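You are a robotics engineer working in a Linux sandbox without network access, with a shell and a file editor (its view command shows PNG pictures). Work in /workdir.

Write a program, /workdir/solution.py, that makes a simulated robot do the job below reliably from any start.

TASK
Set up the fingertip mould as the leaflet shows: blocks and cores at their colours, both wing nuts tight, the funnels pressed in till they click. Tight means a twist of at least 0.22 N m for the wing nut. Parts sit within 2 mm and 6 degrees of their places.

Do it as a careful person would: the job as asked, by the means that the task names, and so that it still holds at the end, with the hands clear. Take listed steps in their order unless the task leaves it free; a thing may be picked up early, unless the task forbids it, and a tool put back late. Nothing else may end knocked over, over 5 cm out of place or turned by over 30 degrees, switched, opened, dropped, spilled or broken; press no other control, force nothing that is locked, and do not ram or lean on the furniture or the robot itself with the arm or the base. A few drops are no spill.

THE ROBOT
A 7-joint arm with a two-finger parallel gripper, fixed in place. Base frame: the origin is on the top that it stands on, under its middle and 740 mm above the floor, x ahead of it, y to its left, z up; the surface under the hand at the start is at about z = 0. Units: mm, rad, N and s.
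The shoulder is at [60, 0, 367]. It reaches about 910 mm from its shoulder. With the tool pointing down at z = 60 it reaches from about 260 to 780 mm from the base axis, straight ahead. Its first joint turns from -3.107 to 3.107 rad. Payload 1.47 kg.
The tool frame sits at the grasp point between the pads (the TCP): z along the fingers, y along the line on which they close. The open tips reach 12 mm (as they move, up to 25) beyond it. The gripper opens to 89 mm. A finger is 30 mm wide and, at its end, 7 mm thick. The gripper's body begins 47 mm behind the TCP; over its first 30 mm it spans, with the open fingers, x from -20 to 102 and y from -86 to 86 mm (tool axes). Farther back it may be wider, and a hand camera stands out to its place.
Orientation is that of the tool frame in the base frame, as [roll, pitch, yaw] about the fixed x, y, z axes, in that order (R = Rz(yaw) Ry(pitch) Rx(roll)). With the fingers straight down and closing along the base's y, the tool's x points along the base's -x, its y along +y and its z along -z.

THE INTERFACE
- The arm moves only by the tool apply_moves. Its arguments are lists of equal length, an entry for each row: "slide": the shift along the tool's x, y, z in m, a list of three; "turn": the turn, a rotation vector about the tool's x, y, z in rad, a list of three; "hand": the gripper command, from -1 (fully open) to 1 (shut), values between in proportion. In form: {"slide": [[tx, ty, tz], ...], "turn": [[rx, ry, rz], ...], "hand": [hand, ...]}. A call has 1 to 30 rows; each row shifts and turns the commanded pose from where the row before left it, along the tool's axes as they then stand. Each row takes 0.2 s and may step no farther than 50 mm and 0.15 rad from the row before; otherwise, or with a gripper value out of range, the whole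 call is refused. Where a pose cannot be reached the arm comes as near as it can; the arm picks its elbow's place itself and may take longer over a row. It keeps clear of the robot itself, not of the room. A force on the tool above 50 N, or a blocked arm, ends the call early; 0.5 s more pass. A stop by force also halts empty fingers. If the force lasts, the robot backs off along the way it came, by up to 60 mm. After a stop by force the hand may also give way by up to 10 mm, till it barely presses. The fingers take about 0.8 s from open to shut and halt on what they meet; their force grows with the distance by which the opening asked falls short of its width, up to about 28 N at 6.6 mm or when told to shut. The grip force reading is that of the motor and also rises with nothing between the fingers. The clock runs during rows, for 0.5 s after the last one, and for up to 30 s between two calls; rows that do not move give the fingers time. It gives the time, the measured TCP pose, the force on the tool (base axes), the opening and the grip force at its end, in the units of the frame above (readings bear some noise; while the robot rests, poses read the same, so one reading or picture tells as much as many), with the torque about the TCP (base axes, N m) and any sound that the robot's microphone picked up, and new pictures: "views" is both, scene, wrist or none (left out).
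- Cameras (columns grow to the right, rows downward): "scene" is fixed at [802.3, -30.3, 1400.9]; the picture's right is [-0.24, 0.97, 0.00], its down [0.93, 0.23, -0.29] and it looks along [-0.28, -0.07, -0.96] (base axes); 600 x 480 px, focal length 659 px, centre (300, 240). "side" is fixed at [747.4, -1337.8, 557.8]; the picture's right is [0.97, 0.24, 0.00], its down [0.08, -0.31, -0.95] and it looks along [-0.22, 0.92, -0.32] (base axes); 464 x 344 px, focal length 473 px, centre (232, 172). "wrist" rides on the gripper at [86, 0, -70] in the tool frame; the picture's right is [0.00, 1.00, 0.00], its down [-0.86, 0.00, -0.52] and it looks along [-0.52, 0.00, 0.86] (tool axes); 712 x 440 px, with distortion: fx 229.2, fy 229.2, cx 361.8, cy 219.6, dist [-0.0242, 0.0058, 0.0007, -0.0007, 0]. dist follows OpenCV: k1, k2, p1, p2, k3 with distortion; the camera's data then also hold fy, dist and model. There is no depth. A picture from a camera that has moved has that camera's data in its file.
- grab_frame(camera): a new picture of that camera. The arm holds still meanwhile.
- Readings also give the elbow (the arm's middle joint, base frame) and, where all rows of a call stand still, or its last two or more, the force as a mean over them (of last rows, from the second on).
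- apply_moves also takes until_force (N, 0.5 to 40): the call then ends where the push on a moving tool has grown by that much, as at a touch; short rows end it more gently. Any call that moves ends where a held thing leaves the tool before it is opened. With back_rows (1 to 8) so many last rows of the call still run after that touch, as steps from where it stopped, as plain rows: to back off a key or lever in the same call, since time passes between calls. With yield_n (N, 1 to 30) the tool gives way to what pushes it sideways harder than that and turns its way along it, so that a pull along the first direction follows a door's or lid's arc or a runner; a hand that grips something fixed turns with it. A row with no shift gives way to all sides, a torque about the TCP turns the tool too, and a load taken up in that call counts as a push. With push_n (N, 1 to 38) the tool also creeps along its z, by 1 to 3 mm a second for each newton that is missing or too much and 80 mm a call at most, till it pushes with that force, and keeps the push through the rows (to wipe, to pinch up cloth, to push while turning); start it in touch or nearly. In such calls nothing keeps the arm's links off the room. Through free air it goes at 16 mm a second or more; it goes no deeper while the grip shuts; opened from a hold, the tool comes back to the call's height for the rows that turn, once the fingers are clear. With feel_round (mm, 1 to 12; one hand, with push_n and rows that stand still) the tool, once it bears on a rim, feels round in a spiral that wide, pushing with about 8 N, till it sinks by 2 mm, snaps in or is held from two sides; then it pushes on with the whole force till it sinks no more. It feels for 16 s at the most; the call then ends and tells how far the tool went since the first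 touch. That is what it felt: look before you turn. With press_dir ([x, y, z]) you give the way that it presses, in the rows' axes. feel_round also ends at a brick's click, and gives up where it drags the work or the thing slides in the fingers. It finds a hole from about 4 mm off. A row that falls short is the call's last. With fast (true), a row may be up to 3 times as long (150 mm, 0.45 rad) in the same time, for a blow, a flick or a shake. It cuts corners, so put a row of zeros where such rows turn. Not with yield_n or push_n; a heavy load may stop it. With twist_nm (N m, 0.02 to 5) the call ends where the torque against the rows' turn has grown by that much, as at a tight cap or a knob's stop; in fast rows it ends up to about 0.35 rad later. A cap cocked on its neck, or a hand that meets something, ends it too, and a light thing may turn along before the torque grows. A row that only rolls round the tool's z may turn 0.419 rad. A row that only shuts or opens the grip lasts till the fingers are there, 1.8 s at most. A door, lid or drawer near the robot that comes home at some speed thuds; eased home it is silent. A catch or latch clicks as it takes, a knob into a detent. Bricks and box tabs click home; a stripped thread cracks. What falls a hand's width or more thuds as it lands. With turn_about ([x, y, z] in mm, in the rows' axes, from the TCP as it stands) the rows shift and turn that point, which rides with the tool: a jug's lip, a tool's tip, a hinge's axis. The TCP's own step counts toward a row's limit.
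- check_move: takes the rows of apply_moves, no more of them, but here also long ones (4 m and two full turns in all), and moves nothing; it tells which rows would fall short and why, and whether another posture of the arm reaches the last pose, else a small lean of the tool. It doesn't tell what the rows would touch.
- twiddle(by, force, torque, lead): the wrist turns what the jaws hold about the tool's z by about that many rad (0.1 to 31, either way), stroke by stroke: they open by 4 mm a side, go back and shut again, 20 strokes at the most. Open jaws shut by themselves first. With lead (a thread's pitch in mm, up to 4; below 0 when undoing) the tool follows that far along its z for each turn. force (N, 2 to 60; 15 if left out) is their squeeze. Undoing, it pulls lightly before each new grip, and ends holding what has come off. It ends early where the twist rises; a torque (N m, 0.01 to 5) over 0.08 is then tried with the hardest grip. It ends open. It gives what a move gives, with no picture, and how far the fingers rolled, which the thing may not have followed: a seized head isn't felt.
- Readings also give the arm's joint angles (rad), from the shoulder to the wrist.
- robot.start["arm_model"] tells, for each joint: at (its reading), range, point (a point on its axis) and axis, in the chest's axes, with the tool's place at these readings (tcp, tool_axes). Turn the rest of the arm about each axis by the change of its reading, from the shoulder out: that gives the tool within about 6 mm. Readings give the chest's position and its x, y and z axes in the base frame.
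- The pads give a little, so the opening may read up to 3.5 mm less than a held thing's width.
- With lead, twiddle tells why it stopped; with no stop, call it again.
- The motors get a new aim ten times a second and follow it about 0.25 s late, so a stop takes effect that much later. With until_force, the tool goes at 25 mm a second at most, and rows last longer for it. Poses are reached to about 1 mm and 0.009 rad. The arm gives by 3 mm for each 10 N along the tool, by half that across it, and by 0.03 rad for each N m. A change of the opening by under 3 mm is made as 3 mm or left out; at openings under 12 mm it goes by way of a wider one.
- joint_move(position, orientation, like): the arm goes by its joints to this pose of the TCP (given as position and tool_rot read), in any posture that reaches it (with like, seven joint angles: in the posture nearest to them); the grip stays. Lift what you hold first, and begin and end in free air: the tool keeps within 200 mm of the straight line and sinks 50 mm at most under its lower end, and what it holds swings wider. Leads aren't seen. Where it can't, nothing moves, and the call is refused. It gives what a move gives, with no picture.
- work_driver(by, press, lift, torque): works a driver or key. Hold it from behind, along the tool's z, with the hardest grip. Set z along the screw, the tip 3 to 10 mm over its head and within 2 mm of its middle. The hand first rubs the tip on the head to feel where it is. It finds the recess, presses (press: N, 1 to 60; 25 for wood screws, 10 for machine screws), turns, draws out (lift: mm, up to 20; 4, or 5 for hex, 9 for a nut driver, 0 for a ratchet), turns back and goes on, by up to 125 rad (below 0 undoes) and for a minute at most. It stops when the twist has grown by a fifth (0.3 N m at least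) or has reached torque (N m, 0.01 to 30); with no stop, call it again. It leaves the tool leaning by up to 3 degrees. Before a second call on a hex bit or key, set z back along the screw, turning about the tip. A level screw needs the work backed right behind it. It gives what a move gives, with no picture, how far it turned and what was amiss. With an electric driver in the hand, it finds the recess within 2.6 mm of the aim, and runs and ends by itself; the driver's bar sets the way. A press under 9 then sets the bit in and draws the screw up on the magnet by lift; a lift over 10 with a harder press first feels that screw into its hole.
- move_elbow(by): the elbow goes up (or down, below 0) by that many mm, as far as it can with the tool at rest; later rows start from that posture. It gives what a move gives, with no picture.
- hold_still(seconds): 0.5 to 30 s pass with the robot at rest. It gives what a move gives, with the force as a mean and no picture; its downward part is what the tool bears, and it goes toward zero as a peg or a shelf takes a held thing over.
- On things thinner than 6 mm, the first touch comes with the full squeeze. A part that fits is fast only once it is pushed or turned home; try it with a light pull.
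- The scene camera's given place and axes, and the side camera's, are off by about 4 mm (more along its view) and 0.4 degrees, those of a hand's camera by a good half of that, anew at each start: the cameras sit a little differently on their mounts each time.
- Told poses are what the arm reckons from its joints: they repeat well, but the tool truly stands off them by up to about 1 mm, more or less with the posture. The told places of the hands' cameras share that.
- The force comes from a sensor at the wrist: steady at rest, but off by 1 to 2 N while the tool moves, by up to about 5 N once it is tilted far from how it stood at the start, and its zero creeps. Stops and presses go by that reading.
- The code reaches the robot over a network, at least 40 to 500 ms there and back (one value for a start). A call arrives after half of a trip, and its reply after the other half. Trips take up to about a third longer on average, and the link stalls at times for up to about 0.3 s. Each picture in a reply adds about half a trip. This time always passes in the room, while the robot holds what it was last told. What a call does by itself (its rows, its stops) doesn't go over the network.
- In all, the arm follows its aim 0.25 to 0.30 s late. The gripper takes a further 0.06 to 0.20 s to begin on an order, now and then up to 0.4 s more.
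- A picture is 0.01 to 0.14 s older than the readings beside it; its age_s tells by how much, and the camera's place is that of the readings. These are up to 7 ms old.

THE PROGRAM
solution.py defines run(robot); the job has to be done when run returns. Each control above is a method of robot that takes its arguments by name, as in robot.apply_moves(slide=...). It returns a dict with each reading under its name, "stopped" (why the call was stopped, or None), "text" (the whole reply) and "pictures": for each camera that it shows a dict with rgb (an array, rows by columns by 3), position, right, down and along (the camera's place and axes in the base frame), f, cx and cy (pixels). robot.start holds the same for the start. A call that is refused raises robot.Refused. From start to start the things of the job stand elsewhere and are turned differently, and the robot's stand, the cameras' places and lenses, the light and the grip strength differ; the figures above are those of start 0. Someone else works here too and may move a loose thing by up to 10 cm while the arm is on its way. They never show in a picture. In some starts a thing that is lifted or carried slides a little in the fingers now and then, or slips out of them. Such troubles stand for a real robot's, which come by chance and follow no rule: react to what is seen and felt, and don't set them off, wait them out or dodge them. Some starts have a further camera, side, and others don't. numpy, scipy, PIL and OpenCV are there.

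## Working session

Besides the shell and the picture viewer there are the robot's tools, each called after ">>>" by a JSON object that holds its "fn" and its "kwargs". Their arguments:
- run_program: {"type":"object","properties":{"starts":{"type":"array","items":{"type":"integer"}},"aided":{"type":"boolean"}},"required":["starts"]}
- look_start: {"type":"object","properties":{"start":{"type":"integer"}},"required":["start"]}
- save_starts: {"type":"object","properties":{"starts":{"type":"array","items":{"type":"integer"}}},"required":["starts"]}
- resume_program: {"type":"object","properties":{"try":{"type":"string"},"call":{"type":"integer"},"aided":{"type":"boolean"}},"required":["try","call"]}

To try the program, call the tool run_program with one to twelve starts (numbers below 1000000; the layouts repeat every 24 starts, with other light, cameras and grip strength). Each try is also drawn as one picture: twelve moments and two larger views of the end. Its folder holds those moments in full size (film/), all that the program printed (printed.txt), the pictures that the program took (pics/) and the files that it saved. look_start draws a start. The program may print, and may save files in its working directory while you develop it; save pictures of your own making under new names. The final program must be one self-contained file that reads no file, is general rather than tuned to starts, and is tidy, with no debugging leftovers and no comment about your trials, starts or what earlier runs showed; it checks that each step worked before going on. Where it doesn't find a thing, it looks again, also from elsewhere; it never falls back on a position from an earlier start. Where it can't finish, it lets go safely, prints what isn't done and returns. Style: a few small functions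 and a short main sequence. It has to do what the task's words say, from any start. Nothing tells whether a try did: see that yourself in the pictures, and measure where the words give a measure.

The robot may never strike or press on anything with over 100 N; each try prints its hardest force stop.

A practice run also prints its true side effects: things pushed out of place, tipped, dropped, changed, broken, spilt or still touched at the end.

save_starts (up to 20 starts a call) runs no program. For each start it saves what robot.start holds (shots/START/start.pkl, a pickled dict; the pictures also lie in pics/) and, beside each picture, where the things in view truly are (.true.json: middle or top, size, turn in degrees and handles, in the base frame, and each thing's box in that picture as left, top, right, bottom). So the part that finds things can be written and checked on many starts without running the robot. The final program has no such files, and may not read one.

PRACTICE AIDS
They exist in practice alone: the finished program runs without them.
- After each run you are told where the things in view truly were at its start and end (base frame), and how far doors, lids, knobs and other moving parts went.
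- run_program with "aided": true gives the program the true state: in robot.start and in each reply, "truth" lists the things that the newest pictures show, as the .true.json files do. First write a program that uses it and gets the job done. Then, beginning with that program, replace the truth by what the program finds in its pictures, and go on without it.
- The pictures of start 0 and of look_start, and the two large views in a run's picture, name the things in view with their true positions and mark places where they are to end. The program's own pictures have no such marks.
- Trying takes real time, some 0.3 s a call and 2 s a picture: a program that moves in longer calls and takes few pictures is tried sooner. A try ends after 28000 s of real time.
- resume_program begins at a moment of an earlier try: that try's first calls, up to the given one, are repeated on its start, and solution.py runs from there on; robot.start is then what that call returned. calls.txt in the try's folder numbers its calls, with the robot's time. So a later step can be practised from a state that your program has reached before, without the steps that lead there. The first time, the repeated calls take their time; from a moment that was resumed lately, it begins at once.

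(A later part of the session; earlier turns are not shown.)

```bash
cd /workdir/dev; ls -la . src; cat build.sh; wc -l src/*
```

```text
.:
total 244
drwxr-xr-x 3 agent agent  4096 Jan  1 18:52 .
drwxr-xr-x 9 agent agent  4096 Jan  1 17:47 ..
-rw-r--r-- 1 agent agent  1259 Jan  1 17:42 P1.pkl
-rwxr-xr-x 1 agent agent   477 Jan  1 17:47 build.sh
-rw-r--r-- 1 agent agent  1657 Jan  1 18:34 bundle.py
-rw-r--r-- 1 agent agent  8766 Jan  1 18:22 cals.pkl
-rw-r--r-- 1 agent agent  1060 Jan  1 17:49 e1.py
-rw-r--r-- 1 agent agent   347 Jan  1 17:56 e2.py
-rw-r--r-- 1 agent agent   711 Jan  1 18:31 e3.py
-rw-r--r-- 1 agent agent   964 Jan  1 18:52 e4.py
-rw-r--r-- 1 agent agent 55354 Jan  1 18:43 found.pkl
-rw-r--r-- 1 agent agent  2028 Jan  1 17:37 lib0.py
-rw-r--r-- 1 agent agent   685 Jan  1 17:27 lst.py
-rw-r--r-- 1 agent agent  2671 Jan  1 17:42 m1.py
-rw-r--r-- 1 agent agent  1322 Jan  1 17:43 m2.py
-rw-r--r-- 1 agent agent  2469 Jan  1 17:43 m3.py
-rw-r--r-- 1 agent agent   776 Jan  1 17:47 m4.py
-rw-r--r-- 1 agent agent  6184 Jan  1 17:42 meas.py
-rw-r--r-- 1 agent agent   495 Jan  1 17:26 montage.py
-rw-r--r-- 1 agent agent  2987 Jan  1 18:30 off.py
-rw-r--r-- 1 agent agent 61081 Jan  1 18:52 sol.py
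drwxr-xr-x 2 agent agent  4096 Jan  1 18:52 src
-rw-r--r-- 1 agent agent   936 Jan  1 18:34 t1.py
-rw-r--r-- 1 agent agent  1080 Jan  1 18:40 t2.py
-rw-r--r-- 1 agent agent  1926 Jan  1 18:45 t3.py
-rw-r--r-- 1 agent agent   772 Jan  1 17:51 t_col.py
-rw-r--r-- 1 agent agent   338 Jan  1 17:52 t_m.py
-rw-r--r-- 1 agent agent  3316 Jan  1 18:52 trace.py
-rw-r--r-- 1 agent agent   538 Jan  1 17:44 truth.py
-rw-r--r-- 1 agent agent  2000 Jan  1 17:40 vis.py

src:
total 84
drwxr-xr-x 2 agent agent  4096 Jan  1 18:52 .
drwxr-xr-x 3 agent agent  4096 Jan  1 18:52 ..
-rw-r--r-- 1 agent agent  5116 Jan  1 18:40 1_geometry.py
-rw-r--r-- 1 agent agent  5788 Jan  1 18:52 2_shapes.py
-rw-r--r-- 1 agent agent 15310 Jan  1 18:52 3_vision.py
-rw-r--r-- 1 agent agent  9653 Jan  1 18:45 4_kinematics.py
-rw-r--r-- 1 agent agent  3883 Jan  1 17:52 5_arm.py
-rw-r--r-- 1 agent agent  9505 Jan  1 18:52 6_bench.py
-rw-r--r-- 1 agent agent  7324 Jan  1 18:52 7_planning.py
-rw-r--r-- 1 agent agent  4488 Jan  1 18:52 8_skills.py
#!/bin/bash
# build.sh [experiment.py]: sources (+ experiment, which may redefine run) -> solution.py
cd /workdir/dev
python3 - "$@" <<'P'
import glob,sys
parts=[open(f).read().strip('\n') for f in sorted(glob.glob('src/*.py'))+sys.argv[1:]]
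open('../solution.py','w').write('\n\n\n'.join(parts)+'\n')
open('sol.py','w').write('\n\n\n'.join(open(f).read().strip('\n') for f in sorted(glob.glob('src/*.py')))+'\n')
P
python3 -m py_compile ../solution.py && wc -l ../solution.py
  142 src/1_geometry.py
  114 src/2_shapes.py
  270 src/3_vision.py
  188 src/4_kinematics.py
   78 src/5_arm.py
  163 src/6_bench.py
  145 src/7_planning.py
   94 src/8_skills.py
 1194 total
```

```bash
cd /workdir/dev; cat src/1_geometry* src/2_shapes*
```

```text
"""Set up the fingertip mould: blocks, core plate, cores, keeper bar, wing nuts, funnels.

Lengths are in mm, angles in rad, poses are 4 x 4 matrices. The mould's frame has its origin on
the table under the middle pocket, x along the pockets and y towards the leaflet.
"""
from dataclasses import dataclass, replace
from itertools import product

import cv2
import numpy as np
from scipy.spatial import ConvexHull, cKDTree
from scipy.spatial.transform import Rotation

PI = np.pi
DEG = PI / 180
X, Y, Z = np.eye(3)


class Trouble(Exception):
    """A step did not work out."""


# ---------------------------------------------------------------------------------- geometry

def shift(x=0.0, y=0.0, z=0.0):
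    pose = np.eye(4)
    pose[:3, 3] = x, y, z
    return pose


def turn(rotvec):
    pose = np.eye(4)
    pose[:3, :3] = cv2.Rodrigues(np.asarray(rotvec, float))[0]
    return pose


def inverse(pose):
    return np.linalg.inv(pose)


def carry(pose, points):
    return np.asarray(points, float) @ pose[:3, :3].T + pose[:3, 3]


def nudge(pose, twist):
    """The pose shifted and turned about its own origin, in the base's axes."""
    moved = turn(twist[3:]) @ pose
    moved[:3, 3] = pose[:3, 3] + twist[:3]
    return moved


def offset(start, end):
    """The twist that nudges start to end."""
    rotvec = Rotation.from_matrix(end[:3, :3] @ start[:3, :3].T).as_rotvec()
    return np.concatenate([end[:3, 3] - start[:3, 3], rotvec])


def norm(vectors):
    return np.linalg.norm(vectors, axis=-1)


def unit(vectors):
    return vectors / (norm(vectors)[..., None] + 1e-12)


def wrap(angle):
    return (angle + PI) % (2 * PI) - PI


def heading(vector):
    return np.arctan2(vector[1], vector[0])


def box(xs, ys, zs):
    return np.array(list(product(xs, ys, zs)), float)


def ring(radius, z, x=0.0, y=0.0, corners=20):
    angles = np.arange(corners) * 2 * PI / corners
    return np.column_stack([x + radius * np.cos(angles), y + radius * np.sin(angles), np.full(corners, z)])


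def lathe(profile, x=0.0, y=0.0, corners=20):
    return np.vstack([ring(radius, z, x, y, corners) for radius, z in profile])


def oblong(length, width, z, x=0.0, y=0.0, radius=0.0):
    """The outline of a level rectangle with rounded corners, anticlockwise."""
    arc = np.linspace(0, PI / 2, 4) if radius else [0]
    return np.array([[x + sx * (length / 2 - radius) + radius * np.cos(a + k * PI / 2),
                      y + sy * (width / 2 - radius) + radius * np.sin(a + k * PI / 2), z]
                     for k, (sx, sy) in enumerate([(1, 1), (-1, 1), (-1, -1), (1, -1)]) for a in arc])


def slab(length, width, zs, x=0.0, y=0.0, radius=0.0):
    return np.vstack([oblong(length, width, z, x, y, radius) for z in zs])


class Shape:
    """A body made of convex solids, with the rims of its holes as further edges."""

    def __init__(self, solids, rims=(), spacing=3.0):
        self.solids = solids
        self.corners = np.vstack(solids)
        self.middle = (self.corners.min(0) + self.corners.max(0)) / 2
        self.radius = norm(self.corners - self.middle).max()
        self.planes, edges, normals, cloud = [], [], [], []
        for solid in solids:
            hull = ConvexHull(solid)
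            self.planes.append(np.unique(hull.equations.round(5), axis=0))
            for face, (triangle, neighbours) in enumerate(zip(hull.simplices, hull.neighbors)):
                cloud.append(self.fill(solid[triangle], spacing))
                for k, other in enumerate(neighbours):
                    pair = hull.equations[[face, other], :3]
                    if other > face and pair[0] @ pair[1] < 0.9999:
                        edges.append(solid[np.delete(triangle, k)])
                        normals.append(pair)
        for rim in rims:
            normal = unit(np.cross(rim[1] - rim[0], rim[2] - rim[1]))
            edges.extend(np.stack([rim, np.roll(rim, -1, 0)], 1))
            normals.extend([[normal, normal]] * len(rim))
        self.edges, self.normals = np.array(edges), np.array(normals)
        cloud = np.vstack([self.corners] + cloud)
        self.cloud = cloud[np.unique(np.round(cloud / spacing), axis=0, return_index=True)[1]]

    @staticmethod
    def fill(triangle, spacing):
        """Points spread over a triangle."""
        count = int(norm(triangle - np.roll(triangle, 1, 0)).max() / spacing) + 1
        a, b = (index / count for index in np.triu_indices(count + 1))
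        return np.column_stack([a, b - a, 1 - b]) @ triangle

    def hides(self, points, eye):
        """Which of the points this body hides from the eye (all in its own frame)."""
        hidden = np.zeros(len(points), bool)
        near = norm(np.cross(unit(points - eye), self.middle - eye)) < self.radius
        for planes in self.planes if near.any() else ():
            height = points[near] @ planes[:, :3].T + planes[:, 3] + 0.15
            slope = (eye - points[near]) @ planes[:, :3].T + 1e-9
            crossing = -height / slope
            hidden[near] |= np.where(slope < 0, crossing, 0).max(1) < np.where(slope > 0, crossing, 1).min(1)
        return hidden
# ------------------------------------------------------------------------------------ things

COLOURS = ("red", "yellow", "blue")
STATIONS = (-60.0, 0.0, 60.0)
STUDS = (-108.0, 108.0)
STUD_Y, FUNNEL_Y, STUD_TOP = -7.0, 14.0, 88.0
WING = [(6.5, 3), (15.6, 7.2), (19.6, 15.8), (18.7, 20), (16.3, 21.8), (11, 21.3), (6.5, 11.5)]

MOULD = Shape([slab(279.4, 89.4, (0, 8)), slab(184, 68, (8, 24))]
              + [lathe([(3.9, 8), (3.9, STUD_TOP - 1), (3, STUD_TOP)], x, STUD_Y, 12) for x in STUDS],
              [oblong(45.2, 51, 24, x) for x in STATIONS])
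LABEL = Shape([box((-21, 21), (-46, -33), (7, 23))], spacing=50)
BLOCKS = [Shape([slab(43.9, 49.9, (1.3, 36), radius=1)], [oblong(width, 39.3, 36, radius=5)]) for width in (19.3, 23.3, 27.3)]
PLATE = Shape([slab(244, 54, (0, 8), radius=6)],
              [ring(4.3, 8, x, STUD_Y) for x in STUDS] + [ring(4.85, 8, x, FUNNEL_Y) for x in STATIONS]
              + [oblong(14.5, 8.4, 8, x, STUD_Y) for x in STATIONS])
CORE = Shape([slab(29.7, 17.7, (31.2, 42)), slab(12.8, 6.9, (0.3, 31.2))])
BAR = Shape([slab(239.4, 17.8, (0, 10), radius=3)], [ring(4.3, 10, x) for x in STUDS])
NUT = Shape([lathe([(8.3, 0), (8.3, 11)])]
            + [np.array([[side * x, y, z] for x, z in WING for y in (-1.5, 1.5)]) for side in (-1, 1)], spacing=3)
FUNNEL = Shape([lathe([(4.8, 0), (4.8, 7)]), lathe([(8, 7), (8, 32)]), lathe([(8, 32), (13.5, 41), (13.5, 57)])])
CORE_RACK = Shape([slab(170, 26, (3, 26)), slab(186, 26, (0, 3))], [oblong(16, 10, 26, x) for x in (-62, 0, 62)])
FUNNEL_RACK = Shape([slab(150, 26, (3, 14)), slab(166, 26, (0, 3))], [ring(6, 14, x) for x in (-58, 0, 58)])

RESTS = Shape([slab(10, 56, (0, 12), x) for x in (-66, 66)] + [slab(132, 16, (0, 4))])
BOARD = Shape([np.array([[x, y, z] for x in (-210, 210) for y, z in ((-97, 5), (-96, 4), (52, 264), (53, 263))])])
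EASEL = Shape([np.array([[x, y, z] for x in (-212, 212) for y, z in ((-100, 0), (50, 268), (100, 268), (100, 0))])], spacing=10)
BEHIND_EASEL = Shape([box((-280, 280), (100, 420), (0, 268))], spacing=30)
STAND = Shape([box((-137, 137), (-132, 212), (68, 101))], spacing=8)
PEDESTAL = Shape([lathe([(118, 0), (118, 68)])], spacing=10)
COLUMN = Shape([lathe([(60, 100), (60, 400)], 60)], spacing=20)
POLE = Shape([lathe([(35, 100), (35, 1000)], -100, 170, 8)], spacing=25)


def resting(shape, *attitudes):
    """Poses of a shape on the table; an attitude is a tilt about x and y, a range of headings and a height."""
    poses = []
    for tilt_x, tilt_y, headings, height in attitudes:
        pose = turn([tilt_x * DEG, tilt_y * DEG, 0]) @ shift(*-shape.middle)
        pose = shift(z=height - carry(pose, shape.corners)[:, 2].min()) @ pose
        poses += [turn(Z * yaw * DEG) @ pose for yaw in range(0, headings, 3 if shape.radius > 100 else 10)]
    return poses


@dataclass
class Pinch:
    """A way to hold a part: the closing direction, the width, and the patch that the pads should cover."""
    axis: np.ndarray
    up: np.ndarray
    width: float
    patch: np.ndarray
    enough: float


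def pinch(axis, width, across, heights, enough, middle=0.0):
    up = Y if axis[2] else Z
    patch = [a * np.cross(axis, up) + h * up + middle * axis for a in np.linspace(*across, 9) for h in np.linspace(*heights, 9)]
    return Pinch(axis, up, width, np.array(patch), enough)


@dataclass
class Kind:
    """What parts of one sort share.

    turns is the number of headings in which such a part looks the same, rests are the poses in which it
    may be found, and stages the tilts in which it may be put down for a regrasp, each with a cost.
    """
    name: str
    shape: Shape
    turns: int
    rests: list
    pinches: list
    stages: list


BLOCK_KINDS = {colour: Kind("block", shape, 2, resting(shape, (0, 0, 180, 1.3), (90, 0, 360, 0), (0, 90, 360, 0), (180, 0, 180, 0)),
                            [pinch(Y, 50, (-21, 21), (2, 36), 0.3), pinch(X, 44, (-24, 24), (2, 36), 0.28),
                             pinch(Z, 36, (-20, 20), (-23, 23), 0.3, 18)],
                            [((0, 0), 0), ((90, 0), 4), ((0, 90), 4)])
               for colour, shape in zip(COLOURS, BLOCKS)}
PLATE_KIND = Kind("core plate", PLATE, 1, resting(PLATE, (0, 0, 360, 12), (180, 0, 360, 6)), [pinch(Y, 54, (-30, 30), (0, 8), 0.45)], [((0, 0), 0)])
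BAR_KIND = Kind("keeper bar", BAR, 2, resting(BAR, (0, 0, 180, 12), (90, 0, 180, 0)), [pinch(Y, 18, (-30, 30), (0, 10), 0.3)], [((0, 0), 0)])
CORE_KIND = Kind("core", CORE, 2, resting(CORE, (0, 0, 180, 0.3), (0, 0, 180, 4.3), (180, 0, 180, 0), (80, 0, 360, 0), (0, 75, 360, 0)),
                 [pinch(Y, 18, (-15, 15), (31, 42), 0.5), pinch(X, 30, (-9, 9), (31, 42), 0.6),
                  pinch(X, 13, (-3.5, 3.5), (2, 28), 0.6), pinch(Y, 7, (-6.5, 6.5), (2, 28), 0.6)], [((80, 0), 0)])
NUT_KIND = Kind("wing nut", NUT, 2, resting(NUT, (0, 0, 180, 0), (90, 0, 360, 0), (180, 0, 180, 0)),
                [pinch(X, 39.2, (-1.5, 1.5), (14, 19), 1.0)], [((0, 0), 0), ((90, 0), 5)])
FUNNEL_KIND = Kind("funnel", FUNNEL, 12, resting(FUNNEL, (60, 0, 360, 0), (81, 0, 360, 0), (102, 0, 360, 0), (0, 0, 1, 7), (180, 0, 1, 0)),
                   [pinch(turn(Z * yaw * DEG)[:3, 0], 27, (-1, 1), (41, 57), 0.9) for yaw in range(0, 180, 30)], [((81, 0), 0)])


@dataclass(eq=False)
class Thing:
    name: str
    shape: Shape
    pose: np.ndarray = None
    colour: str = None
    kind: Kind = None
    placed: bool = False

    @property
    def middle(self):
        return carry(self.pose, self.shape.middle)

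    @property
    def cloud(self):
        return carry(self.pose, self.shape.cloud)

    def at(self, pose):
        return replace(self, pose=pose)


def new_part(kind, colour):
    return Thing(f"{colour} {kind.name}" if kind.name in ("block", "core") else kind.name, kind.shape, None, colour, kind)
```

```bash
cd /workdir/dev; cat src/3_vision*
```

```text
# ------------------------------------------------------------------------------------ vision

FINE_REACH = 4


class View:
    """One picture with its camera."""

    def __init__(self, picture, fix=None, hand=()):
        self.rgb = np.asarray(picture["rgb"], np.float32)
        self.told = shift(*picture["position"])
        axes = np.column_stack([picture["right"], picture["down"], picture["along"]])
        self.told[:3, :3] = Rotation.from_matrix(axes).as_matrix()
        self.fix = np.eye(4) if fix is None else fix
        self.focal = np.array([picture["f"], picture.get("fy", picture["f"])])
        self.centre = np.array([picture["cx"], picture["cy"]]) - 0.5
        self.distortion = np.asarray(picture.get("dist", np.zeros(5)), float)
        self.size = np.array(self.rgb.shape[1::-1])
        self.hand = list(hand)
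        self.masks = self.classify(np.log(cv2.GaussianBlur(self.rgb, (0, 0), 0.6) + 4))

    def classify(self, log):
        """A mask for each colour, judged against the table's colour, the commonest warm one in reach."""
        spots = np.array([[x, y, 0] for x in range(150, 800, 12) for y in range(-650, 500, 12)], float)
        spots = sample(log, self.project(spots[self.sees(spots)])[None])[0] if self.sees(spots).any() else log[::9, ::9]
        spots = spots.reshape(-1, 3)
        warmth = spots[:, 0] - spots[:, 2]
        spots, warmth = spots[spots[:, 1] > 4.2], warmth[spots[:, 1] > 4.2]
        levels = np.arange(-0.1, 0.7, 0.01)
        usual = levels[np.argmax((abs(warmth - levels[:, None]) < 0.04).sum(1) * (levels + 0.15) ** 2)]
        red, green, blue = np.moveaxis(log - np.median(spots[np.argsort(abs(warmth - usual))[:len(spots) // 8 + 1]], 0), 2, 0)
        light, cool = (red + green + blue) / 3, blue - red
        masks = {"red": (red - green > 0.5) & (green - blue < 0.3), "yellow": green - blue > 0.25,
                 "blue": (cool > 0.75) & (blue > -1.9), "black": (light < -0.75) & (abs(cool - 0.3) < 0.45),
                 "cream": (cool > 0.085) & (cool < 0.195 + 0.11 * light) & (light > -0.6),
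                 "grey": (cool > 0.13) & (cool < 0.55) & (light > -0.8),
                 "table": (abs(red - green) < 0.1) & (abs(cool) < 0.13)}
        return {colour: mask.astype(np.float32) for colour, mask in masks.items()}

    @property
    def pose(self):
        return self.told @ self.fix

    @property
    def eye(self):
        return self.pose[:3, 3]

    def project(self, points):
        local = carry(inverse(self.pose), points)
        x, y = np.moveaxis(np.clip(local[..., :2] / np.maximum(local[..., 2:], 1), -2.5, 2.5), -1, 0)
        k1, k2, p1, p2, k3 = self.distortion
        r2 = x * x + y * y
        scale = 1 + r2 * (k1 + r2 * (k2 + r2 * k3))
        return np.stack([x * scale + 2 * p1 * x * y + p2 * (r2 + 2 * x * x),
                         y * scale + 2 * p2 * x * y + p1 * (r2 + 2 * y * y)], -1) * self.focal + self.centre

    def ray(self, pixel):
        point = ((np.asarray(pixel, float) - self.centre) / self.focal).reshape(1, 1, 2)
        return self.pose[:3, :3] @ np.append(cv2.undistortPoints(point, np.eye(3), self.distortion), 1)

    def ground(self, pixel, height):
        """Where the pixel's ray meets a level plane."""
        ray = self.ray(pixel)
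        return self.eye + ray * (height - self.eye[2]) / min(ray[2], -1e-6)

    def sees(self, points, things=()):
        """Which of the points are in the picture and hidden neither by the hand nor by the things."""
        pixels = self.project(points)
        seen = ((pixels > 4) & (pixels < self.size - 5)).all(1) & (carry(inverse(self.pose), points)[:, 2] > 20)
        for thing in [*self.hand, *things]:
            local = inverse(thing.pose)
            seen[seen] = ~thing.shape.hides(carry(local, points[seen]), carry(local, self.eye))
        return seen


def sample(image, pixels):
    pixels = np.asarray(pixels, np.float32)
    return cv2.remap(image, pixels[..., 0], pixels[..., 1], cv2.INTER_CUBIC, borderMode=cv2.BORDER_REPLICATE)


def outline(view, thing, others=()):
    """Points on the thing's edges in view: places, pixels, outward pixel normals, and which are contour."""
    shape, eye = thing.shape, carry(inverse(thing.pose), view.eye)
    facing = np.einsum("ekj,ej->ek", shape.normals, eye - shape.edges[:, 0]) > 0
    bend = (shape.normals[:, 0] * shape.normals[:, 1]).sum(1)
    contour = facing[:, 0] != facing[:, 1]
    use = contour | (facing.all(1) & ((bend > 0.99995) | (bend < 0.3)))
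    ends = carry(thing.pose, shape.edges[use])
    pixels = view.project(ends)
    counts = np.clip(np.round(norm(pixels[:, 0] - pixels[:, 1]) / 2.5), 1, 60).astype(int)
    edge = np.repeat(np.arange(len(ends)), counts)
    along = (np.arange(len(edge)) - (np.cumsum(counts) - counts)[edge] + 0.5) / counts[edge]
    direction = ends[edge, 1] - ends[edge, 0]
    points = ends[edge, 0] + along[:, None] * direction
    seen = view.sees(points, [thing, *others])
    points, direction, edge = points[seen], direction[seen], edge[seen]
    pixels = view.project(points)
    normals = unit(view.project(points + 1e-3 * direction) - pixels) @ np.array([[0, 1], [-1, 0]])
    outward = view.project(points + 0.1 * shape.normals[use][edge].sum(1) @ thing.pose[:3, :3].T) - pixels
    normals *= np.where((normals * outward).sum(1) < 0, -1, 1)[:, None]
    return points, pixels, normals, contour[use][edge]


def find_edges(view, pixels, normals, reach, colour, contour):
    """How far along each normal the picture has an edge, and how clear that edge is (0 to 1)."""
    steps = np.arange(-np.ceil(reach) - 1, np.ceil(reach) + 1.1, 0.5)
    lines = pixels[:, None] + steps[:, None] * normals[:, None]
    sideways = (normals @ np.array([[0, 1], [-1, 0]]))[:, None]
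    profile = sum(sample(view.rgb, lines + k * sideways) for k in (-1, 0, 1)) / 3
    change = profile[:, 2:] - profile[:, :-2]
    slope = norm(2 * change - change.mean(2, keepdims=True))
    before, here, after, steps = slope[:, :-2], slope[:, 1:-1], slope[:, 2:], steps[2:-2]
    likeness = np.ones(here.shape)
    if colour:
        inside, outside = (sample(view.masks[colour], lines[:, 2:-2] + k * normals[:, None]).clip(0, 1) for k in (-1.5, 2.5))
        likeness = 0.15 + 0.85 * np.where(contour[:, None], inside * (1 - 0.5 * outside), np.maximum(inside, outside))
    merit = ((here >= before) & (here > after)) * np.sqrt(here) * likeness * np.exp(-(steps / reach) ** 2)
    best = np.arange(len(pixels)), merit.argmax(1)
    fine = 0.25 * (before - after)[best] / np.minimum((before - 2 * here + after)[best], -1e-6)
    return steps[best[1]] + np.clip(fine, -0.5, 0.5), np.clip((here[best] - 4) / 12, 0, 1) * likeness[best] * (merit[best] > 0)


def find_drift(view, pixels, normals, reach):
    """The common shift of the pixels, up to reach, that brings most of them onto edges of the picture."""
    steps = np.arange(-reach, reach + 0.5)
    drifts = np.array(list(product(steps, steps)))
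    spots, normals = pixels[::1 + len(pixels) // 150, None] + drifts, normals[::1 + len(pixels) // 150, None]
    change = norm(sample(view.rgb, spots + normals) - sample(view.rgb, spots - normals))
    return drifts[(np.tanh(change / 50).mean(0) * (1 - 0.1 * (norm(drifts) / reach) ** 2)).argmax()]


def edge_equations(view, thing, others, reach, frame):
    """Pixel misfits of the edges, their weights, and their slopes by the thing's and the camera's twist."""
    points, pixels, normals, contour = outline(view, thing, others)
    if len(points) == 0:
        return np.zeros(0), np.zeros(0), np.zeros((0, 12))
    drift = find_drift(view, pixels, normals, reach) if reach > FINE_REACH else np.zeros(2)
    misfit, weight = find_edges(view, pixels + drift, normals, min(reach, FINE_REACH), thing.colour, contour)
    misfit += normals @ drift
    local = carry(inverse(view.pose), points)
    scaled = normals * view.focal / local[:, 2:]
    in_camera = np.column_stack([scaled, -(scaled * local[:, :2]).sum(1) / local[:, 2]])
    in_frame = in_camera @ view.pose[:3, :3].T @ frame[:3, :3]
    return misfit, weight, np.hstack([in_frame, np.cross(carry(inverse(frame), points), in_frame),
                                      -in_camera, -np.cross(local, in_camera)])


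def fit(thing, views, spread, others=(), reaches=(8, 4, 3, 2, 1.5), frame=None, camera_spread=np.zeros(6)):
    """Move the thing till its edges match the pictures; tell the share of its edges that then do.

    spread holds how far its pose may be off along and about the axes of the frame (the base's axes
    through its middle, if none is given). With a camera_spread the views' common camera fix is adjusted too.
    """
    frame, scale = shift(*thing.middle) if frame is None else frame, np.concatenate([spread, camera_spread])
    start, fix, state, moved = inverse(frame) @ thing.pose, views[0].fix.copy(), np.zeros(12), frame
    for reach in reaches:
        misfit, weight, slopes = map(np.concatenate, zip(*[edge_equations(v, thing, others, reach, moved) for v in views]))
        slopes, step = slopes * scale, np.zeros(12)
        for noise in np.linspace(reach, min(reach, FINE_REACH), 5):
            trust = weight / (1 + ((misfit - slopes @ step) / (noise / 4)) ** 2) / (0.5 * noise) ** 2
            step = np.linalg.solve(slopes.T * trust @ slopes + np.eye(12), slopes.T * trust @ misfit - state)
        state += step
        moved = frame @ nudge(np.eye(4), (scale * state)[:6])
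        thing.pose = moved @ start
        if camera_spread.any():
            views[0].fix[:] = fix @ nudge(np.eye(4), (scale * state)[6:])
    return float(np.mean(weight * (abs(misfit - slopes @ step) < 0.8))) if len(misfit) > 15 else 0.0


def evidence(view, spots, colour, things):
    """For a grid of spots: 1 where the view shows the colour, -1 where it shows another, 0 where it cannot tell."""
    value = 2 * sample(view.masks[colour], view.project(spots)).clip(0, 1).ravel() - 1
    rays = spots.reshape(-1, 3) - view.eye
    below = view.eye - rays * view.eye[2] / rays[:, 2:]
    value *= view.sees(below, [thing for thing in things if thing.colour in (colour, "any")])
    value[value < 0] *= 0.3 + 0.7 * view.sees(below[value < 0], things)
    return value.reshape(spots.shape[:2])


def level_grid(centre, half_x, half_y, cell):
    """A grid of spots at the usual height of parts on the table."""
    xs, ys = (middle + cell * np.arange(-(half // cell), half // cell + 1) for middle, half in zip(centre, (half_x, half_y)))
    return np.stack(np.meshgrid(xs, ys, [12.0]), -1)[:, :, 0]


def blobs(part, views, things, spots):
    """The spots of a grid where the views agree on a patch of the part's colour, the best first."""
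    cell = norm(spots[0, 0] - spots[0, 1])
    plans = np.array([evidence(view, spots, part.colour, things) for view in views])
    weights = np.array([norm(spots - view.eye) ** -2 for view in views]) * 400 ** 2
    plan = ((plans * weights).sum(0) / ((abs(plans) * weights).sum(0) + 0.3)).astype(np.float32)
    size = np.ptp(part.shape.corners, axis=0).prod() ** (1 / 3) / cell
    merit = cv2.GaussianBlur(plan, (0, 0), 0.25 * size) - 0.7 * cv2.GaussianBlur(plan, (0, 0), 1.2 * size)
    peaks = (merit == cv2.dilate(merit, np.ones((7, 7)))) & (merit > 0.1) & (cv2.GaussianBlur(plan, (0, 0), 1) > -0.3)
    return spots[peaks][np.argsort(-merit[peaks])]


def silhouette(thing, eye, spots):
    """A template on the grid: positive where the eye sees the thing, negative just around it."""
    cell, mask = norm(spots[0, 0] - spots[0, 1]), np.zeros(spots.shape[:2], np.uint8)
    for solid in thing.shape.solids:
        rays = carry(thing.pose, solid) - eye
        flat = (eye + rays * (spots[0, 0, 2] - eye[2]) / rays[:, 2:] - spots[0, 0])[:, :2] / cell
        cv2.fillConvexPoly(mask, cv2.convexHull(np.round(flat * 16).astype(np.int32)), 255, cv2.LINE_AA, 4)
    inner = np.maximum(0, mask.astype(np.float32) / 128 - 1)
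    around = cv2.dilate(inner, np.ones((5, 5))) - inner
    return 0.65 * inner / (inner.sum() + 1) - 0.35 * around / (around.sum() + 1)


def match(part, views, things, spot, count=5):
    """The resting poses near a spot whose silhouettes suit the views best, each with its merit."""
    radius = part.shape.radius
    cell, half, slack = min(3.0, radius / 15), radius + 15, 0.3 * radius + 15 if radius < 100 else radius
    spots, window = level_grid(spot, half + slack, half + slack, cell), level_grid(spot, half, half, cell)
    plans = cv2.merge([evidence(view, spots, part.colour, things) for view in views])
    found = []
    for rest in part.kind.rests:
        there = part.at(shift(*spot[:2]) @ rest)
        merits = cv2.matchTemplate(plans, cv2.merge([silhouette(there, view.eye, window) for view in views]), cv2.TM_CCORR)
        _, merit, _, (i, j) = cv2.minMaxLoc(merits)
        found.append((merit / len(views), shift(*(spots[j, i] - window[0, 0])) @ there.pose))
    best = []
    for merit, pose in sorted(found, key=lambda guess: -guess[0]):
        if len(best) < count and all(norm(offset(pose, other)[3:]) > 19 * DEG for _, other in best):
            best.append((merit, pose))
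    return best


def views_of(spot, views, things, count=4):
    """The nearest of the views that look down on a spot with nothing large in the way."""
    around = spot + ring(14, 0, corners=6)
    costs = [norm(spot - view.eye) / (view.sees(around, things).mean() ** 2 + 1e-9) for view in views]
    return [views[i] for i in np.argsort(costs) if costs[i] < 900 and unit(views[i].eye - spot)[2] > 0.45][:count]


def lay_flat(part):
    """If the part lies very nearly as it does at rest on a level support, take it to lie just so."""
    level_roll(part)
    for rest in part.kind.rests:
        up, height = part.pose[:3, :3] @ rest[2, :3], carry(rest, part.shape.middle)[2]
        if up[2] > np.cos(3 * DEG) and abs(height - part.middle[2]) < 1.8:
            part.pose = shift(*part.middle[:2], height) @ turn(np.cross(up, Z)) @ shift(*-part.middle) @ part.pose
            return


def level_roll(part):
    """Turn a lying round part about its own axis till its x is level."""
    if part.kind.turns > 2 and abs(part.pose[2, 2]) < 0.9:
        part.pose = part.pose @ turn(Z * np.arctan2(-part.pose[2, 0], part.pose[2, 1]))


def locate(part, views, things, spots):
    """The pose of a part that lies somewhere on the grid of spots, or None."""
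    screens, found = [thing for thing in things if thing.shape.radius > 150], []
    for spot in blobs(part, views, things, spots)[:3]:
        near = views_of(spot, views, screens)
        guesses = match(part, near, things, spot) if near else []
        for merit, pose in guesses:
            if merit > max(0.3, guesses[0][0] - 0.12):
                there = part.at(pose)
                share = fit(there, near, [5, 5, 3, 0.12, 0.12, 0.12], things, (4, 3, 2, 2, 1.5, 1.5))
                lay_flat(there)
                edges = sum(len(outline(view, there, things)[0]) for view in near)
                found.append((share + merit + 0.35 * np.log(edges + 1), share + merit, there.pose))
        if any(merit > 1.4 for _, merit, _ in found):
            break
    _, merit, pose = max(found, key=lambda guess: guess[0], default=(0, 0, None))
    DEBUG.append(merit)
    return pose if merit > 0.85 else None
DEBUG=[]
```

```bash
cd /workdir/dev; cat src/4_kin* src/5_arm*
```

```text
# -------------------------------------------------------------------------------- kinematics

UPPER_ARM, FOREARM, WRIST = np.array([52.5, 0, 293]), np.array([-77.5, 0, 342.5]), np.array([-76, 0, 247])
FULL_WIDTH, CAMERA = 88.9, np.array([86.0, 0, -70])


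def spin(axis, angles):
    """Rotation matrices about y (axis 1) or z (axis 2) for an array of angles."""
    i, j = (2, 0) if axis == 1 else (0, 1)
    matrices = np.zeros(np.shape(angles) + (3, 3))
    matrices[..., axis, axis] = 1
    matrices[..., i, i] = matrices[..., j, j] = np.cos(angles)
    matrices[..., j, i] = np.sin(angles)
    matrices[..., i, j] = -matrices[..., j, i]
    return matrices


class Kinematics:
    def __init__(self, start):
        self.shoulder = np.add(start["chest position"], start["arm_model"]["point"][1])
        self.low, self.high = np.array(start["arm_model"]["range"]).T

    def forward(self, joints):
        """Elbow, wrist and tool pose for joint angles (one set or many)."""
        q = np.moveaxis(np.asarray(joints, float), -1, 0)
        upper = spin(2, q[0]) @ spin(1, q[1]) @ spin(2, q[2])
        fore = upper @ spin(1, q[3])
        last = fore @ spin(2, q[4]) @ spin(1, q[5])
        elbow = self.shoulder + upper @ UPPER_ARM
        wrist = elbow + fore @ FOREARM
        tool = np.tile(np.eye(4), q[0].shape + (1, 1))
        tool[..., :3, :3], tool[..., :3, 3] = last @ spin(2, q[6] + PI), wrist + last @ WRIST
        return elbow, wrist, tool

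    def postures(self, tool, rolls=np.linspace(-3.0, 3.0, 61)):
        """All sets of joint angles that reach the pose with one of these angles of the last joint."""
        q7, branch = np.tile(rolls, 2), np.repeat([1, -1], len(rolls))
        last = tool[:3, :3] @ spin(2, -q7 - PI)
        line = tool[:3, 3] - last @ WRIST - self.shoulder
        a, b = norm(UPPER_ARM), norm(FOREARM)
        bend = (norm(line) ** 2 - a * a - b * b) / (2 * a * b)
        q4 = np.arccos(np.clip(bend, -1, 1)) + np.arcsin(UPPER_ARM[0] / a) - np.arcsin(FOREARM[0] / b)
        own_line, own_axis = unit(UPPER_ARM + spin(1, q4) @ FOREARM), spin(1, q4)[:, :, 2]
        line = unit(line)
        x, _, z = np.einsum("nij,ni->jn", last, line)
        cone = (own_line * own_axis).sum(1) / np.hypot(x, z)
        q6 = wrap(np.arctan2(-x, z) + branch * np.arccos(np.clip(cone, -1, 1)))
        fifth = last @ spin(1, -q6)

        def triad(along, axis):
            normal = unit(np.cross(axis, along))
            return np.stack([along, normal, np.cross(along, normal)], -1)

        upper = triad(line, fifth[:, :, 2]) @ triad(own_line, own_axis).swapaxes(1, 2)
        roll = (upper @ spin(1, q4)).swapaxes(1, 2) @ fifth
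        joints = np.column_stack([np.arctan2(upper[:, 1, 2], upper[:, 0, 2]), np.arccos(np.clip(upper[:, 2, 2], -1, 1)),
                                  np.arctan2(upper[:, 2, 1], -upper[:, 2, 0]), q4,
                                  np.arctan2(roll[:, 1, 0], roll[:, 0, 0]), q6, q7])
        joints = joints[(abs(bend) < 1) & (abs(cone) < 1)]
        mirrored = joints * [1, -1, 1, 1, 1, 1, 1]
        mirrored[:, [0, 2]] = wrap(mirrored[:, [0, 2]] + PI)
        joints = np.vstack([joints, mirrored])
        return joints[((joints > self.low + 0.02) & (joints < self.high - 0.02)).all(1)]

    def strain(self, joints):
        """How awkward postures are: near the joints' ends, stretched out, or with a low or twisted elbow."""
        room = np.minimum(joints - self.low, self.high - joints)
        return ((np.maximum(0, 1 - room / 0.35) ** 2).sum(-1) + 1.5 * np.maximum(0, 1 - (joints[..., 3] - 0.4) / 0.45) ** 2
                + 0.25 * joints[..., 2] ** 2 + 0.04 * joints[..., 4] ** 2 + 0.3 * np.maximum(0, -joints[..., 1]) ** 2)


def fingertip(width):
    """How far the fingers reach beyond the TCP at this opening."""
    return np.sqrt(55 ** 2 - (width / 2 - 9) ** 2) - 30.04


def hand_boxes(width):
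    """The hand as boxes (lowest corner, highest corner) in the tool's frame; the fingers' ends come first."""
    y, z = width / 2, fingertip(width)
    side = np.array([[[-15, y, z - 12], [15, y + 8, z]],
                     [[-15, y, z - 38], [15, y + 12, z - 12]],
                     [[-12, y, z - 52], [12, y + 24, z - 38]],
                     [[-18, 0, -100], [18, y + 40, z - 52]]])
    other_side = side.copy()
    other_side[:, :, 1] = -side[:, ::-1, 1]
    body = [[[-20, -50, -77], [20, 50, -47]], [[-38, -56, -150], [38, 56, -77]], [[20, -24, -105], [103, 24, -58]]]
    return np.concatenate([np.stack([side, other_side], 1).reshape(-1, 2, 3), body])


def box_distances(points, boxes):
    """For each box, how far the nearest of the points is from it (below 0: inside)."""
    if len(points) == 0:
        return np.full(len(boxes), np.inf)
    outside = np.maximum(boxes[:, :1] - points, points - boxes[:, 1:])
    return (norm(np.maximum(outside, 0)) + np.minimum(outside.max(2), 0)).min(1)


class Space:
    """The free space above the table between some things, for the arm with its hand and load."""

    def __init__(self, kinematics, things, load=None):
        self.kinematics, self.load = kinematics, load
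        self.points = np.vstack([thing.cloud for thing in things if thing.pose is not None])
        self.tree = cKDTree(self.points)

    def near(self, place, radius):
        return self.points[norm(self.points - place) < radius]

    def posture(self, tools, start=None):
        """The cost of the best posture in which the arm can go through these poses, and its joints at the last."""
        joints, costs = None, 0.0
        for tool in tools:
            postures = self.kinematics.postures(tool)
            if len(postures) == 0:
                return np.inf, None
            room = self.arm_room(postures)
            strain = self.kinematics.strain(postures) + np.where(room > 0, np.maximum(0, 1 - room / 35) ** 2 * 2, np.inf)
            if joints is not None:
                steps = norm(postures[:, None] - joints)
                strain = strain + (costs + np.where(steps < 0.9, steps ** 2, np.inf)).min(1)
            joints, costs = postures, strain
        if start is not None:
            costs = costs + 0.1 * len(tools) * norm(joints - start)
        return costs.min() / len(tools), joints[costs.argmin()]

    def gaps(self, tool, boxes):
        """For each of the boxes in the tool's frame, the distance to the nearest thing (exact up to 30)."""
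        local = carry(inverse(tool), self.points)
        near = ((local > boxes[:, 0].min(0) - 30) & (local < boxes[:, 1].max(0) + 30)).all(1)
        return box_distances(local[near], boxes)

    @staticmethod
    def heights(tool, boxes):
        return tool[2, 3] + np.minimum(*np.moveaxis(boxes * tool[2, :3], 1, 0)).sum(1)

    def arm_room(self, joints):
        """How far the arm's links keep from the things and the table, for one posture or many."""
        elbow, wrist, tool = self.kinematics.forward(joints)
        flange = tool[..., :3, 3] - 175 * tool[..., :3, 2]
        head = tool[..., :3, 3] - 240 * tool[..., :3, 2]
        balls = np.stack([0.7 * elbow + 0.3 * self.kinematics.shoulder, elbow, 0.67 * elbow + 0.33 * wrist,
                          0.33 * elbow + 0.67 * wrist, wrist, head, flange], -2)
        return (np.minimum(self.tree.query(balls)[0], balls[..., 2]) - [70, 80, 70, 70, 72, 58, 48]).min(-1)

    def room(self, joints, width):
        """The least clearance of arm, hand and load in this posture."""
        tool, boxes = self.kinematics.forward(joints)[2], hand_boxes(width)
        room = min(self.arm_room(joints) + 10, self.gaps(tool, boxes).min(), self.heights(tool, boxes).min())
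        if self.load:
            pose, corners = tool @ self.load.pose, self.load.shape.corners
            boxes = np.array([[corners.min(0), corners.max(0)]])
            room = min(room, self.gaps(pose, boxes)[0], self.heights(pose, boxes)[0])
        return room

    def route(self, start, goal, width, margin=22.0):
        """Postures between which the joints can turn evenly from start to goal, or None."""
        ends = [(end, min(margin, self.room(end, width) - 3)) for end in (start, goal)]

        def free(a, b):
            steps = np.linspace(a, b, int(abs(b - a)[:6].max() / 0.035 + abs(b - a)[6] / 0.15) + 3)[1:-1]
            order = np.argsort(np.arange(len(steps)) * 0.618 % 1)
            return all(self.room(q, width) > min([margin] + [room + 40 * abs(q - end).max() for end, room in ends])
                       for q in steps[order])

        if free(start, goal):
            return [goal]
        random, trees = np.random.default_rng(0), [[[start]], [[goal]]]
        for attempt in range(300):
            spread = 0.15 + attempt / 300
            via = start + (goal - start) * random.uniform() + random.normal(0, spread, 7) * [1, 1, 1, 1, 0.5, 1, 0.5]
            via = np.clip(via - [0, 0.15, 0, 0.15, 0, 0, 0], self.kinematics.low + 0.1, self.kinematics.high - 0.1)
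            if self.room(via, width) < margin:
                continue
            paths = [min(tree, key=lambda path: norm(path[-1] - via)) for tree in trees]
            joined = [free(path[-1], via) for path in paths]
            if all(joined):
                return self.shorten(paths[0] + [via] + paths[1][::-1], free)
            for tree, path, ok in zip(trees, paths, joined):
                tree += [path + [via]] * ok
        return None

    @staticmethod
    def shorten(path, free):
        short, i = [], 0
        while i < len(path) - 1:
            i = next(j for j in range(len(path) - 1, i, -1) if j == i + 1 or free(path[i], path[j]))
            short.append(path[i])
        return short
# --------------------------------------------------------------------------------------- arm

class Arm:
    """The robot's controls, and what its last reply told."""

    def __init__(self, robot):
        self.robot, self.kinematics = robot, Kinematics(robot.start)
        self.hand, self.camera_fix = -1.0, np.eye(4)
        self.read(robot.start)

    def read(self, reply):
        self.reply, self.width = reply, reply["grip_width"]
        self.joints, self.force = np.array(reply["joint angles"]), np.array(reply["force"])
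        self.pose = shift(*reply["position"])
        self.pose[:3, :3] = Rotation.from_euler("xyz", reply["tool_rot"]).as_matrix()
        return reply["stopped"]

    def rows(self, targets, step, angle):
        """The rows that lead from the present pose through the targets in straight lines."""
        slides, turns, pose = [], [], self.pose
        for target in targets:
            twist = offset(pose, target)
            count = int(max(norm(twist[:3]) / step, norm(twist[3:]) / angle)) + 1
            for _ in range(count):
                slides.append((twist[:3] @ pose[:3, :3] / count / 1000).tolist())
                turns.append((twist[3:] @ pose[:3, :3] / count).tolist())
                pose = nudge(pose, twist / count)
        return slides, turns

    def move(self, *targets, step=30.0, angle=0.12, **options):
        """Go through the targets; tell why the arm stopped short, if it did."""
        slides, turns = self.rows(targets, step, angle)
        for i in range(0, len(slides), 30):
            part = slice(i, i + 30)
            if self.read(self.robot.apply_moves(slide=slides[part], turn=turns[part],
                                                hand=[self.hand] * len(slides[part]), **options)):
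                break
        return self.reply["stopped"]

    def stay(self, rows=1, **options):
        return self.read(self.robot.apply_moves(slide=[[0, 0, 0]] * rows, turn=[[0, 0, 0]] * rows,
                                                hand=[self.hand] * rows, **options))

    def settle(self, target):
        """Go to a pose in free air and take out what is left of the error."""
        for _ in range(4):
            error = offset(self.pose, target)
            if (norm(error[:3]) < 0.2 and norm(error[3:]) < 0.002) or self.move(target):
                break

    def open_to(self, width):
        self.hand = float(np.clip(1 - 2 * width / FULL_WIDTH, -1, 1))
        self.stay()

    def swing(self, joints):
        """Turn the joints evenly to this posture, in hops over which the tool goes nearly straight."""
        tools = self.kinematics.forward(np.linspace(self.joints, joints, 9))[2]
        places = tools[:, :3, 3]
        if (norm(places - np.linspace(places[0], places[-1], 9)).max() > 130
                or places[:, 2].min() < min(places[[0, -1], 2]) - 30):
            return self.swing((self.joints + joints) / 2) or self.swing(joints)
        angles = Rotation.from_matrix(tools[-1, :3, :3]).as_euler("xyz")
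        try:
            return self.read(self.robot.joint_move(position=places[-1].tolist(), orientation=angles.tolist(),
                                                   like=joints.tolist()))
        except self.robot.Refused as refusal:
            return str(refusal)

    def travel(self, joints, space):
        """Go to this posture on a free way; tell whether the arm got there."""
        route = space.route(self.joints, joints, self.width)
        return route is not None and not any(self.swing(via) for via in route)

    def look(self):
        """A picture from the hand's camera."""
        boxes = hand_boxes(self.width)[:-2]
        hand = Thing("hand", Shape([box(*(limits + [[-1], [1]]).T) for limits in boxes], spacing=99), self.pose)
        return View(self.robot.grab_frame(camera="wrist")["pictures"]["wrist"], self.camera_fix, [hand])
```

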